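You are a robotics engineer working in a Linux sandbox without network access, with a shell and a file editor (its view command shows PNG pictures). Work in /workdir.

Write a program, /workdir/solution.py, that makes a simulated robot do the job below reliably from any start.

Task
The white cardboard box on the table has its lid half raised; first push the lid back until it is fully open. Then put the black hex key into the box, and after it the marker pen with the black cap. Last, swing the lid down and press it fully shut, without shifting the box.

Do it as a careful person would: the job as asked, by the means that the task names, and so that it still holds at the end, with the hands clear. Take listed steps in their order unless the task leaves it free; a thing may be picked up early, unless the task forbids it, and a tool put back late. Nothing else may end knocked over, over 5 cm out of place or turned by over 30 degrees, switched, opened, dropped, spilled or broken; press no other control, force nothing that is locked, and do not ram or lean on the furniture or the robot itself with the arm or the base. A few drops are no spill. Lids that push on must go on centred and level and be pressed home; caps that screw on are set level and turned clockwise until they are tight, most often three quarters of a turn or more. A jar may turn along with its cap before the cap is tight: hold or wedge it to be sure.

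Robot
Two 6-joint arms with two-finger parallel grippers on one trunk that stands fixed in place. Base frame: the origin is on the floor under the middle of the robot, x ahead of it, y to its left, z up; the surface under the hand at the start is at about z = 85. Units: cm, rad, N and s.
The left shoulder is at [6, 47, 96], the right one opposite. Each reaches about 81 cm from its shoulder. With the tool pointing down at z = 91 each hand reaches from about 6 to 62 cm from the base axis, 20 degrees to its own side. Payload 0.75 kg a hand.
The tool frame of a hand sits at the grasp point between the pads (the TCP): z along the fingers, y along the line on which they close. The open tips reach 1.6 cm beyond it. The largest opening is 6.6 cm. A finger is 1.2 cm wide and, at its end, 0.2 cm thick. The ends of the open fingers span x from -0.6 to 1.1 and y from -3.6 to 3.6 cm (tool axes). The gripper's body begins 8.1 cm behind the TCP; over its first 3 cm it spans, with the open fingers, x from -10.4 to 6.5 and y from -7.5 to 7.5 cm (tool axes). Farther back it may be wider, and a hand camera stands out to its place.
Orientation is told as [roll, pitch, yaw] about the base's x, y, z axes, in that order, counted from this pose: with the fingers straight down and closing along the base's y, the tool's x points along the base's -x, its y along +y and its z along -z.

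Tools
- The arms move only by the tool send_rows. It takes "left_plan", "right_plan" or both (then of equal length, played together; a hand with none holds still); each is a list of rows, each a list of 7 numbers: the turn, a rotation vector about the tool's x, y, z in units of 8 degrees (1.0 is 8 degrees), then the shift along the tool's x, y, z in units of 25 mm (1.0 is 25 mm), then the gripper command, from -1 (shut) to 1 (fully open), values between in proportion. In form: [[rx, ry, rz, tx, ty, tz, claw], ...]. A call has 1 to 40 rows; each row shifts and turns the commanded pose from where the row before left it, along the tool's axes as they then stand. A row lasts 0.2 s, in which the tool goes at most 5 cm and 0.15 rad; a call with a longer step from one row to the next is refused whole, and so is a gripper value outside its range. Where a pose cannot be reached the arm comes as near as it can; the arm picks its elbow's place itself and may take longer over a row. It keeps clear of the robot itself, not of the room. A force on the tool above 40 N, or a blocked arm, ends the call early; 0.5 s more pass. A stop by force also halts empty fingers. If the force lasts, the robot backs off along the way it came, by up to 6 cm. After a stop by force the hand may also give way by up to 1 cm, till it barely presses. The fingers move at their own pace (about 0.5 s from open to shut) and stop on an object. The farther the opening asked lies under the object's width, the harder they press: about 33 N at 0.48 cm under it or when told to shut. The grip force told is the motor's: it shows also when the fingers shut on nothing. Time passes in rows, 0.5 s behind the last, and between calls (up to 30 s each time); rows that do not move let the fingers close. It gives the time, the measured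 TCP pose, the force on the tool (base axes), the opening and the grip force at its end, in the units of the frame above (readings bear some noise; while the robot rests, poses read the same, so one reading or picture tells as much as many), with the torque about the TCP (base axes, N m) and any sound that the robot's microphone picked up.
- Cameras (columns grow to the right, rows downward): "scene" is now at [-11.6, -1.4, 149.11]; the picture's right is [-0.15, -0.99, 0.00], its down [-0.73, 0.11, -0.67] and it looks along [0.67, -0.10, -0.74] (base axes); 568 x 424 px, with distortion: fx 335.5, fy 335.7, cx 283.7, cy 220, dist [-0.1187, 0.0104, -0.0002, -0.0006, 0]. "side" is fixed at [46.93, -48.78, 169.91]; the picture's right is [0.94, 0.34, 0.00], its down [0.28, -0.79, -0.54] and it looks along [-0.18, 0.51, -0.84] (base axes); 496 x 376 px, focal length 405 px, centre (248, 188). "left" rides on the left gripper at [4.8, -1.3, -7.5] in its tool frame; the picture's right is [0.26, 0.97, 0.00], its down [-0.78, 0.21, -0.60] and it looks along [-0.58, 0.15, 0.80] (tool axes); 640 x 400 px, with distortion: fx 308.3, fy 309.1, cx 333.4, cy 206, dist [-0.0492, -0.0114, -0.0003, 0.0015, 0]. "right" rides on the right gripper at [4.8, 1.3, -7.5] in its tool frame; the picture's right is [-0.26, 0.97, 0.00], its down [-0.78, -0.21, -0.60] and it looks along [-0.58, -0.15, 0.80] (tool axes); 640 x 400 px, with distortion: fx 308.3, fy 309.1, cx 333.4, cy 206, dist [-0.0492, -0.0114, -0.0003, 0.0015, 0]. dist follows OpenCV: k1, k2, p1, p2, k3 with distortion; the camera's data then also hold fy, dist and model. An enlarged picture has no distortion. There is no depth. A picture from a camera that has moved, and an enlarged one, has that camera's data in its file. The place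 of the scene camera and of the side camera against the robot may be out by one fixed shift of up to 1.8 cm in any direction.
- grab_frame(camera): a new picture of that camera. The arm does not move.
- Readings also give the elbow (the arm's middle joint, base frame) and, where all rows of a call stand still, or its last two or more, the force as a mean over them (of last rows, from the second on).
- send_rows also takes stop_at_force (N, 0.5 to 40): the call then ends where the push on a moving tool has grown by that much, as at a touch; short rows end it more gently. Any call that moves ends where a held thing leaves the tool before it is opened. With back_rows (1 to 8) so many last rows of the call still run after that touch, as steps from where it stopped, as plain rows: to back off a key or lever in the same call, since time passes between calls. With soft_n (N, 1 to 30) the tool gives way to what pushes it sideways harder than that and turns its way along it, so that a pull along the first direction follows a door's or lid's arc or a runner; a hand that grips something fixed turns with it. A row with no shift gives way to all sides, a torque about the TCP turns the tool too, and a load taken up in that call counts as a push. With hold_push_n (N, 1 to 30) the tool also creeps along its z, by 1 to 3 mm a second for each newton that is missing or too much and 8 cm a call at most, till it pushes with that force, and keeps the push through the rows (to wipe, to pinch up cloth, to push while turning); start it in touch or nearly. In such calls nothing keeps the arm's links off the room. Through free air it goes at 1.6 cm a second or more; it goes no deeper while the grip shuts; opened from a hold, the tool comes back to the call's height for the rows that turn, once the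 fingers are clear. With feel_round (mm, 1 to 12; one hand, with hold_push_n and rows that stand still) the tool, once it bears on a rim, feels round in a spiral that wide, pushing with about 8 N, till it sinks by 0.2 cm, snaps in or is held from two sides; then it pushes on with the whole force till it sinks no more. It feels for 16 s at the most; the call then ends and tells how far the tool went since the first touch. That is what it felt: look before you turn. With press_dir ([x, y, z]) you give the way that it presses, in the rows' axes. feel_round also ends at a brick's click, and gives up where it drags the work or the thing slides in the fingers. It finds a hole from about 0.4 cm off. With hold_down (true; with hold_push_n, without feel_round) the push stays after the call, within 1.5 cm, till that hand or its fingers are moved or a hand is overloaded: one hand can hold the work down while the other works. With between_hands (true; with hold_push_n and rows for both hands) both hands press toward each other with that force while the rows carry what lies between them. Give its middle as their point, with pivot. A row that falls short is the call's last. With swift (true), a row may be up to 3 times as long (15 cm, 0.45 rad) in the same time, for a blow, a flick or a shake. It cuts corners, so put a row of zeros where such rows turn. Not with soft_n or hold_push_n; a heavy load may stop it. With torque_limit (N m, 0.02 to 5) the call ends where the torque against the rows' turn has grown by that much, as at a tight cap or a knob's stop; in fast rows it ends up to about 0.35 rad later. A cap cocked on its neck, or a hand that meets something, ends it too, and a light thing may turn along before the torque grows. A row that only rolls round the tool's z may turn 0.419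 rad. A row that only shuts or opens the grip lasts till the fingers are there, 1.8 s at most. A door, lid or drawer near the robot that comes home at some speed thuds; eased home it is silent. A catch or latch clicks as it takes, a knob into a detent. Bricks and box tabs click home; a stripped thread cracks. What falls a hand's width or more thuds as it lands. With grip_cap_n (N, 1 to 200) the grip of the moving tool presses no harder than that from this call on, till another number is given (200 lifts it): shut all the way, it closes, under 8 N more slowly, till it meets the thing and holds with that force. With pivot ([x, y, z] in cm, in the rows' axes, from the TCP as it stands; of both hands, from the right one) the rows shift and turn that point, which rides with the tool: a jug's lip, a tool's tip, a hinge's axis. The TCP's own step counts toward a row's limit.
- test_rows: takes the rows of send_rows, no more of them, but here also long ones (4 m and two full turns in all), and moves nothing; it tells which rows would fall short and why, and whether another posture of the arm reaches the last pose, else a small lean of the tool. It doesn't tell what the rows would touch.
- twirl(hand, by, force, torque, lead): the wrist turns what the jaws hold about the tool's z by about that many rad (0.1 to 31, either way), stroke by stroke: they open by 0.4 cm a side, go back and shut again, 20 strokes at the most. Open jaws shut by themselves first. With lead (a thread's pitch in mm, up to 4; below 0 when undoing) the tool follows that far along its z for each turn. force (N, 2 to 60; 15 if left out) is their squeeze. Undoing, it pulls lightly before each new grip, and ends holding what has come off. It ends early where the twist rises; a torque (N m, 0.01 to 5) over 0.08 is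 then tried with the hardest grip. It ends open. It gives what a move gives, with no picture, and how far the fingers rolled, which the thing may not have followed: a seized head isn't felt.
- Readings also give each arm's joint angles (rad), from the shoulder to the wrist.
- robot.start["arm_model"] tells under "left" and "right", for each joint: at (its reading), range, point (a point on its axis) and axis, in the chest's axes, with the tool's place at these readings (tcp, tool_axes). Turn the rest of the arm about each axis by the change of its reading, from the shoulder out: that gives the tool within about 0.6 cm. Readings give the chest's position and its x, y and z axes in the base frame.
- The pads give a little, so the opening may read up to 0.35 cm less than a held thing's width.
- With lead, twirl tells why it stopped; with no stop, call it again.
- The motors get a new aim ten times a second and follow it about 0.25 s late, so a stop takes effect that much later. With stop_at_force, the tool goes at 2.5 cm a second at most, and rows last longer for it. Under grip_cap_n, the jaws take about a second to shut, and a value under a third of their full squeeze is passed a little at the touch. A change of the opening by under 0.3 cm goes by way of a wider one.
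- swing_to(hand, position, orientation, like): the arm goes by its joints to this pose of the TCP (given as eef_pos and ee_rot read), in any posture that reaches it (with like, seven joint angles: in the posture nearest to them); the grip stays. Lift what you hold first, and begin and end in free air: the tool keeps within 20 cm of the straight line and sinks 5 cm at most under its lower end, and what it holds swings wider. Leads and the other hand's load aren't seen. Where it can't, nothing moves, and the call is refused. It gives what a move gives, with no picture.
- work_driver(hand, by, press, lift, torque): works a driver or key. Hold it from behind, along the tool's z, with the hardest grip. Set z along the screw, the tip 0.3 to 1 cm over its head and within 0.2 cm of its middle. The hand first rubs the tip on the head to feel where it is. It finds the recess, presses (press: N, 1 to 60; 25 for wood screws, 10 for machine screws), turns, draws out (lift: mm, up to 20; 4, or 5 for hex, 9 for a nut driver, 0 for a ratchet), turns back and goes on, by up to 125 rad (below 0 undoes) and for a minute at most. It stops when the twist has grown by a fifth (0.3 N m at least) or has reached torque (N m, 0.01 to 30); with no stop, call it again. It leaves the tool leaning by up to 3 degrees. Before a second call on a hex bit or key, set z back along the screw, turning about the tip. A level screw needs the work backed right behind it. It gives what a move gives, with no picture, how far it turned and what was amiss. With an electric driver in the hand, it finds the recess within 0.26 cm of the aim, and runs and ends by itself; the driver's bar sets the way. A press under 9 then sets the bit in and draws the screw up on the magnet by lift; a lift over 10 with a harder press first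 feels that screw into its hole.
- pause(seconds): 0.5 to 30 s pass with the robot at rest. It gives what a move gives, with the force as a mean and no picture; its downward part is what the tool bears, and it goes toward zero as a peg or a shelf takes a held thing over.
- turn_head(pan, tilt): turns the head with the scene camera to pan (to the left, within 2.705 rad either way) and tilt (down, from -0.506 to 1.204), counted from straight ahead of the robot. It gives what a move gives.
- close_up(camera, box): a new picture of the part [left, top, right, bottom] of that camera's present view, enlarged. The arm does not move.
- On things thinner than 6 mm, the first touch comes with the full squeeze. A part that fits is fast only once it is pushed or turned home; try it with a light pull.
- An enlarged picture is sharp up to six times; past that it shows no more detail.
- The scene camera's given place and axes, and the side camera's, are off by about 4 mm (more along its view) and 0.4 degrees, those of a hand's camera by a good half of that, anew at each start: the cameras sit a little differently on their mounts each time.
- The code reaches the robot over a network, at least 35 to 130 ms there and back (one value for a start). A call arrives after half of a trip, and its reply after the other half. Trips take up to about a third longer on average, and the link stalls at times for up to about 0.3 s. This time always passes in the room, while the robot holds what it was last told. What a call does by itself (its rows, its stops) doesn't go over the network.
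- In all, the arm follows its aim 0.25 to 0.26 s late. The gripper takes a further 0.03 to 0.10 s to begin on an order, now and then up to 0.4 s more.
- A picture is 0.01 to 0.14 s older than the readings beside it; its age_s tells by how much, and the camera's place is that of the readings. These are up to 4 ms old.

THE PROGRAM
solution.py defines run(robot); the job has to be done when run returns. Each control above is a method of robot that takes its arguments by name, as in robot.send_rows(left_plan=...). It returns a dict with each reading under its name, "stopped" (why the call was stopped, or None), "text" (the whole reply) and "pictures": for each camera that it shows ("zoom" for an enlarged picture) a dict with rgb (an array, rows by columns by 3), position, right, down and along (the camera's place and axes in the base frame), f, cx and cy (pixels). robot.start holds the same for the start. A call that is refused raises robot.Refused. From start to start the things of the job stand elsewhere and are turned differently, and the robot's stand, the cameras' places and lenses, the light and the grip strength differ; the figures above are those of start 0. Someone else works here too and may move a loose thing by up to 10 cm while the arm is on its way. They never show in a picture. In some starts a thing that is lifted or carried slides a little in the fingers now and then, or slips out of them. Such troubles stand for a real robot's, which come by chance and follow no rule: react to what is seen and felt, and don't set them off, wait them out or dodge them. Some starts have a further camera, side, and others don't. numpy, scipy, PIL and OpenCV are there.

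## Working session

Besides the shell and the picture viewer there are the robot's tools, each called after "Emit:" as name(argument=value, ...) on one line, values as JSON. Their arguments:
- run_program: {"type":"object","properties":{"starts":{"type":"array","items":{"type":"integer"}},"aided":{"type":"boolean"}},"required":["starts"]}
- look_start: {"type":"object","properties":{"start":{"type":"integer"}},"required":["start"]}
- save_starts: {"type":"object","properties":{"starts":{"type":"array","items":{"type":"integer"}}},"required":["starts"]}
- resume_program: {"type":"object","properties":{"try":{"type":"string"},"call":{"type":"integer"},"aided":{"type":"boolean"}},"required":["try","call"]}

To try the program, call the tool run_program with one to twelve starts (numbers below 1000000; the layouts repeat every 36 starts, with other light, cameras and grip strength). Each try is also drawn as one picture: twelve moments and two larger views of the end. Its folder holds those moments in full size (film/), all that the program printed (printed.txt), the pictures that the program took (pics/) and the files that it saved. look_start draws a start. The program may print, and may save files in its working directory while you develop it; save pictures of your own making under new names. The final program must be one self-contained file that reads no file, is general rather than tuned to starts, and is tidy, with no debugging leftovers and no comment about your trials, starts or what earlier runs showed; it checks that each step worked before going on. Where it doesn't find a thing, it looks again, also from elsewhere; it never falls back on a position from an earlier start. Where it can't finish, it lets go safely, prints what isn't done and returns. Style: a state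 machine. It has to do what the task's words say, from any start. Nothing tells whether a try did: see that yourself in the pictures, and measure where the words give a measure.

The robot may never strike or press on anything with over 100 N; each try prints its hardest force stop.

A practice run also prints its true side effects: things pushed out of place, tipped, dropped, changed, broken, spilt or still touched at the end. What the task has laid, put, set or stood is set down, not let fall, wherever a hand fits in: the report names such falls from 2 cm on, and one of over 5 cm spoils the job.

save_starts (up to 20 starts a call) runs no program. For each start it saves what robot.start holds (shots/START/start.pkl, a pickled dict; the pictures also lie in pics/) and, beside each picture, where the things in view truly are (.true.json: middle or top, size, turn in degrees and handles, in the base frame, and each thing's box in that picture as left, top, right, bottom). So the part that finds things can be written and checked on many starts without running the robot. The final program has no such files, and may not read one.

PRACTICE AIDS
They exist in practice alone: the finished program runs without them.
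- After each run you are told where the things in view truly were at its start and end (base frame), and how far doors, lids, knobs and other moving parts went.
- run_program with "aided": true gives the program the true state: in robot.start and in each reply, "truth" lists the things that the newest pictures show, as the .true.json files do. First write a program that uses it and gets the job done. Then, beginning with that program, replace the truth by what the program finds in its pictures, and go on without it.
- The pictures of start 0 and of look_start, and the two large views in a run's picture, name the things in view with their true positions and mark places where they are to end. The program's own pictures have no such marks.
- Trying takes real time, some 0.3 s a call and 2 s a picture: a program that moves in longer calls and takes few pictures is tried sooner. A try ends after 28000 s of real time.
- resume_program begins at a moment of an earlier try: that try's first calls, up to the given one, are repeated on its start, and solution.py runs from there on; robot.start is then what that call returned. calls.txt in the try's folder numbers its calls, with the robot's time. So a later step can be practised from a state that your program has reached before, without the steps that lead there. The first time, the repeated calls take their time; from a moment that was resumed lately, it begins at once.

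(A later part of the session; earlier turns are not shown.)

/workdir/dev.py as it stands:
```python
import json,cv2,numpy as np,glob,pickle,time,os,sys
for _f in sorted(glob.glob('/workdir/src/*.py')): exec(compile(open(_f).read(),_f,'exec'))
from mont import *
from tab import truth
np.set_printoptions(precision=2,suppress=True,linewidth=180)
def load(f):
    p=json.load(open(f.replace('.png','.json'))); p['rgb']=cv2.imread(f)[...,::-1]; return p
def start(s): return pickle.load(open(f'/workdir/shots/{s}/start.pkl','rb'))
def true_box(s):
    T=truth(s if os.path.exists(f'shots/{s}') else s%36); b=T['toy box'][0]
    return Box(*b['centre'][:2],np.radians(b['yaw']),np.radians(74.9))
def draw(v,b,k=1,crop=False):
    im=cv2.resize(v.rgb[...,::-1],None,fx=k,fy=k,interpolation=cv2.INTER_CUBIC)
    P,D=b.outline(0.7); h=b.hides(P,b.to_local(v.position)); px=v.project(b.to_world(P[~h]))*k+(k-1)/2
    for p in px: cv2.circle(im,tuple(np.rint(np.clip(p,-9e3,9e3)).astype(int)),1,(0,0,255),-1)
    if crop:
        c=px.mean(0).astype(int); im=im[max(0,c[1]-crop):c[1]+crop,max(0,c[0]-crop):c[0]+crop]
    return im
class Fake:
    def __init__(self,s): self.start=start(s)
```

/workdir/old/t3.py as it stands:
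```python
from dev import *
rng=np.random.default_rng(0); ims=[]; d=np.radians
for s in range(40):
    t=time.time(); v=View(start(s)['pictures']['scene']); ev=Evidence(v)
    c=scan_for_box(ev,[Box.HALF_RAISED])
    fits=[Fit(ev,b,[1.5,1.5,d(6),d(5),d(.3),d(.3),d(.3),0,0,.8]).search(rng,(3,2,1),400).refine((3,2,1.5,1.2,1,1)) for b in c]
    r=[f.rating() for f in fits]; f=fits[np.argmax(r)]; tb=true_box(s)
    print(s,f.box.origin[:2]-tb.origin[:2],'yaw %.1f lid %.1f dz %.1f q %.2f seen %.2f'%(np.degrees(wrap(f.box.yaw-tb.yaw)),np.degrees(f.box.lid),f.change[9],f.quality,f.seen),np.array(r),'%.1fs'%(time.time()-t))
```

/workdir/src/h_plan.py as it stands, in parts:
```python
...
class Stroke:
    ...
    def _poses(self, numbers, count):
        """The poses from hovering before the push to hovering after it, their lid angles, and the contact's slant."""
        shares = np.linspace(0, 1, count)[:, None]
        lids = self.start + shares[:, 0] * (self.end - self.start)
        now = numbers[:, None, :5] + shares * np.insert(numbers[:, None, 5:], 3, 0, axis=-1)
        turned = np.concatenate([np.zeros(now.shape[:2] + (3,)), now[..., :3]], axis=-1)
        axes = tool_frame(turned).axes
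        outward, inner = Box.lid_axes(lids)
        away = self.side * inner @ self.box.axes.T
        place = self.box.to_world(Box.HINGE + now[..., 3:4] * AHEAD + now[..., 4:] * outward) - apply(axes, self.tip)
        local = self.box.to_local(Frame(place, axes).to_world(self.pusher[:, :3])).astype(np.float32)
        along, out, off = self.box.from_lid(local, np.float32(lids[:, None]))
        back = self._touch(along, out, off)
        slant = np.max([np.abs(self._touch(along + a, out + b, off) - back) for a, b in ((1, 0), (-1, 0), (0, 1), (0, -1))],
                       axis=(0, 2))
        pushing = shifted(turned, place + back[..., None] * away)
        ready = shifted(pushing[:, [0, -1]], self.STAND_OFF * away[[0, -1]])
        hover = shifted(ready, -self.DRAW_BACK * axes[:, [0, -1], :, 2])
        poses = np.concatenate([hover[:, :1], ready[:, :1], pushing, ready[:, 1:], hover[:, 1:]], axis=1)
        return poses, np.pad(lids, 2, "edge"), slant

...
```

```bash
cd /workdir && sed -i 's/axes\[:, \[0, -1\], :, 2\]/axes[:, [0, -1]][..., 2]/' src/h_plan.py && cat > par.sh <<'E'
#!/bin/bash
export OMP_NUM_THREADS=1 OPENBLAS_NUM_THREADS=1
s=$1; shift; a=(); b=(); i=0
for x in "$@"; do if (( i%2 )); then b+=($x); else a+=($x); fi; i=$((i+1)); done
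python $s ${a[@]} > o1.txt 2>e1.txt & python $s ${b[@]} > o2.txt 2>e2.txt; wait
sort -n -s o1.txt o2.txt; tail -5 e1.txt; cmp -s e1.txt e2.txt || tail -5 e2.txt
E
chmod +x par.sh; ./par.sh t3.py $(seq 0 35)
```

```text
0: rS c0.33 sl0.4 r6.1 ln0.7 2s | lF c0.74 sl0.6 r3.3 ln1.1 3s | lS c0.50 sl0.3 r4.1 ln0.5 1s | 
1: lS c0.33 sl0.3 r5.3 ln0.6 1s | lF c0.31 sl0.2 r6.6 ln0.8 3s | lS c0.38 sl0.0 r4.2 ln0.4 1s | 
2: lS c0.31 sl0.7 r5.8 ln0.6 1s | rS c0.48 sl0.3 r3.8 ln1.1 1s | lS c0.47 sl0.3 r4.3 ln0.5 1s | 
3: lS c0.28 sl0.3 r11.9 ln0.6 2s | lS c0.40 sl0.3 r5.7 ln1.1 1s | lS c0.27 sl0.0 r5.2 ln0.3 1s | 
4: lS c0.31 sl0.3 r7.2 ln0.6 1s | lS c0.69 sl0.5 r3.2 ln1.1 1s | lS c0.40 sl0.0 r4.5 ln0.5 1s | 
5: lS c0.29 sl0.2 r9.0 ln0.6 1s | lS c0.42 sl0.4 r5.8 ln1.0 1s | lS c0.32 sl0.0 r4.8 ln0.5 1s | 
6: lS c0.29 sl0.5 r7.3 ln0.6 2s | lF c0.56 sl0.4 r3.9 ln1.1 3s | lS c0.36 sl0.1 r4.5 ln0.5 1s | 
7: lS c0.29 sl0.5 r7.3 ln0.6 1s | rS c0.45 sl0.4 r4.8 ln1.0 1s | lS c0.31 sl0.1 r4.9 ln0.4 1s | 
8: rS c0.47 sl0.4 r4.6 ln1.0 1s | lS c0.44 sl0.4 r5.8 ln0.9 2s | lS c0.48 sl0.0 r3.9 ln0.5 1s | 
9: lS c0.33 sl0.3 r5.9 ln0.7 1s | lF c0.84 sl0.6 r3.3 ln1.1 4s | lS c0.50 sl0.4 r3.8 ln0.5 1s | 
10: lS c0.35 sl0.4 r7.8 ln0.7 2s | rS c0.54 sl0.4 r5.1 ln0.8 1s | lS c0.61 sl0.0 r4.1 ln0.7 1s | 
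11: lS c0.30 sl0.1 r6.8 ln0.7 1s | lS c0.49 sl0.5 r5.0 ln1.0 1s | lS c0.46 sl0.0 r3.9 ln0.6 1s | 
12: lS c0.52 sl0.6 r4.7 ln0.9 2s | rS c0.45 sl0.4 r4.9 ln1.0 2s | lS c0.46 sl0.0 r4.2 ln0.5 1s | 
13: lS c0.31 sl0.4 r5.6 ln0.6 1s | rS c0.42 sl0.4 r4.8 ln1.0 1s | lS c0.39 sl0.3 r4.5 ln0.4 1s | 
14: rS c0.40 sl0.5 r4.8 ln0.9 1s | lS c0.50 sl0.4 r5.2 ln1.0 1s | lS c0.24 sl0.0 r5.4 ln0.2 1s | 
15: rS c0.39 sl0.3 r5.7 ln0.9 1s | rS c0.73 sl0.8 r4.4 ln1.0 1s | rS c0.84 sl0.0 r3.6 ln0.8 1s | 
16: rS c0.33 sl0.2 r7.0 ln0.8 1s | lS c0.53 sl0.6 r5.5 ln0.8 1s | rS c0.44 sl0.0 r4.2 ln0.7 1s | 
17: lS c0.35 sl0.5 r5.3 ln0.8 1s | rS c0.48 sl0.5 r6.7 ln0.8 1s | lS c0.55 sl0.5 r3.9 ln0.5 1s | 
18: rS c0.39 sl0.5 r4.6 ln0.9 2s | lF c0.30 sl0.2 r7.2 ln0.8 3s | lS c0.65 sl0.0 r3.6 ln0.7 1s | 
19: rS c0.43 sl0.4 r4.7 ln0.9 2s | lS c0.56 sl0.5 r4.1 ln0.8 2s | lS c0.56 sl0.0 r3.9 ln0.6 1s | 
20: lS c0.39 sl0.5 r5.0 ln0.9 1s | rS c0.43 sl0.5 r5.3 ln1.0 1s | rS c0.71 sl0.0 r3.8 ln0.6 1s | 
21: rS c0.34 sl0.3 r6.0 ln0.7 1s | lS c0.52 sl0.6 r4.9 ln0.9 1s | lS c0.40 sl0.0 r4.3 ln0.5 1s | 
22: lS c0.33 sl0.3 r6.2 ln0.7 1s | lF c0.55 sl0.4 r4.7 ln1.0 3s | lS c0.57 sl0.1 r3.8 ln0.8 1s | 
23: rS c0.50 sl0.3 r3.9 ln1.1 1s | lS c0.53 sl0.7 r5.1 ln0.8 1s | lS c0.37 sl0.0 r4.6 ln0.4 1s | 
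24: lS c0.29 sl0.5 r6.7 ln0.2 2s | lS c0.46 sl0.4 r5.9 ln1.1 1s | lS c0.20 sl0.0 r11.1 ln0.0 1s | 
25: lS c0.37 sl0.4 r5.5 ln0.7 2s | lF c13.66 sl0.2 r4.3 ln1.0 4s | lS c0.26 sl0.0 r5.3 ln0.3 1s | 
26: lS c0.28 sl0.5 r8.8 ln0.4 1s | lF c0.35 sl0.2 r5.7 ln0.8 3s | lS c0.21 sl0.0 r6.8 ln0.1 1s | 
27: rS c0.41 sl0.2 r5.7 ln0.9 1s | lS c0.43 sl0.4 r6.0 ln0.9 1s | lS c0.34 sl0.0 r4.4 ln0.4 1s | 
28: rS c0.37 sl0.5 r5.8 ln0.7 1s | lS c0.46 sl0.4 r5.6 ln1.0 1s | lS c0.33 sl0.0 r4.6 ln0.4 1s | 
29: lS c0.30 sl0.5 r8.4 ln0.4 1s | lS c0.48 sl0.3 r4.6 ln1.0 1s | lS c0.27 sl0.0 r5.4 ln0.4 1s | 
30: lS c0.29 sl0.5 r6.4 ln0.5 1s | lF c0.53 sl0.4 r4.3 ln1.1 3s | lS c0.32 sl0.2 r5.0 ln0.4 1s | 
31: rS c0.41 sl0.5 r6.5 ln0.8 1s | rS c0.41 sl0.4 r5.7 ln1.0 1s | rS c0.53 sl0.0 r3.9 ln0.6 1s | 
32: lS c0.31 sl0.3 r6.7 ln0.6 2s | lS c0.65 sl0.4 r4.6 ln1.0 1s | lS c0.44 sl0.1 r4.1 ln0.6 1s | 
33: lS c0.30 sl0.5 r6.3 ln0.5 1s | lF c0.42 sl0.4 r5.4 ln0.8 3s | lS c0.38 sl0.0 r4.6 ln0.5 1s | 
34: rS c0.48 sl0.4 r4.4 ln1.0 1s | lS c0.54 sl0.6 r5.0 ln0.8 1s | lS c0.45 sl0.0 r4.2 ln0.5 1s | 
35: lS c0.29 sl0.5 r6.9 ln0.5 1s | lS c0.39 sl0.3 r6.3 ln1.1 1s | lS c0.20 sl0.0 r11.6 ln0.1 1s | 
```

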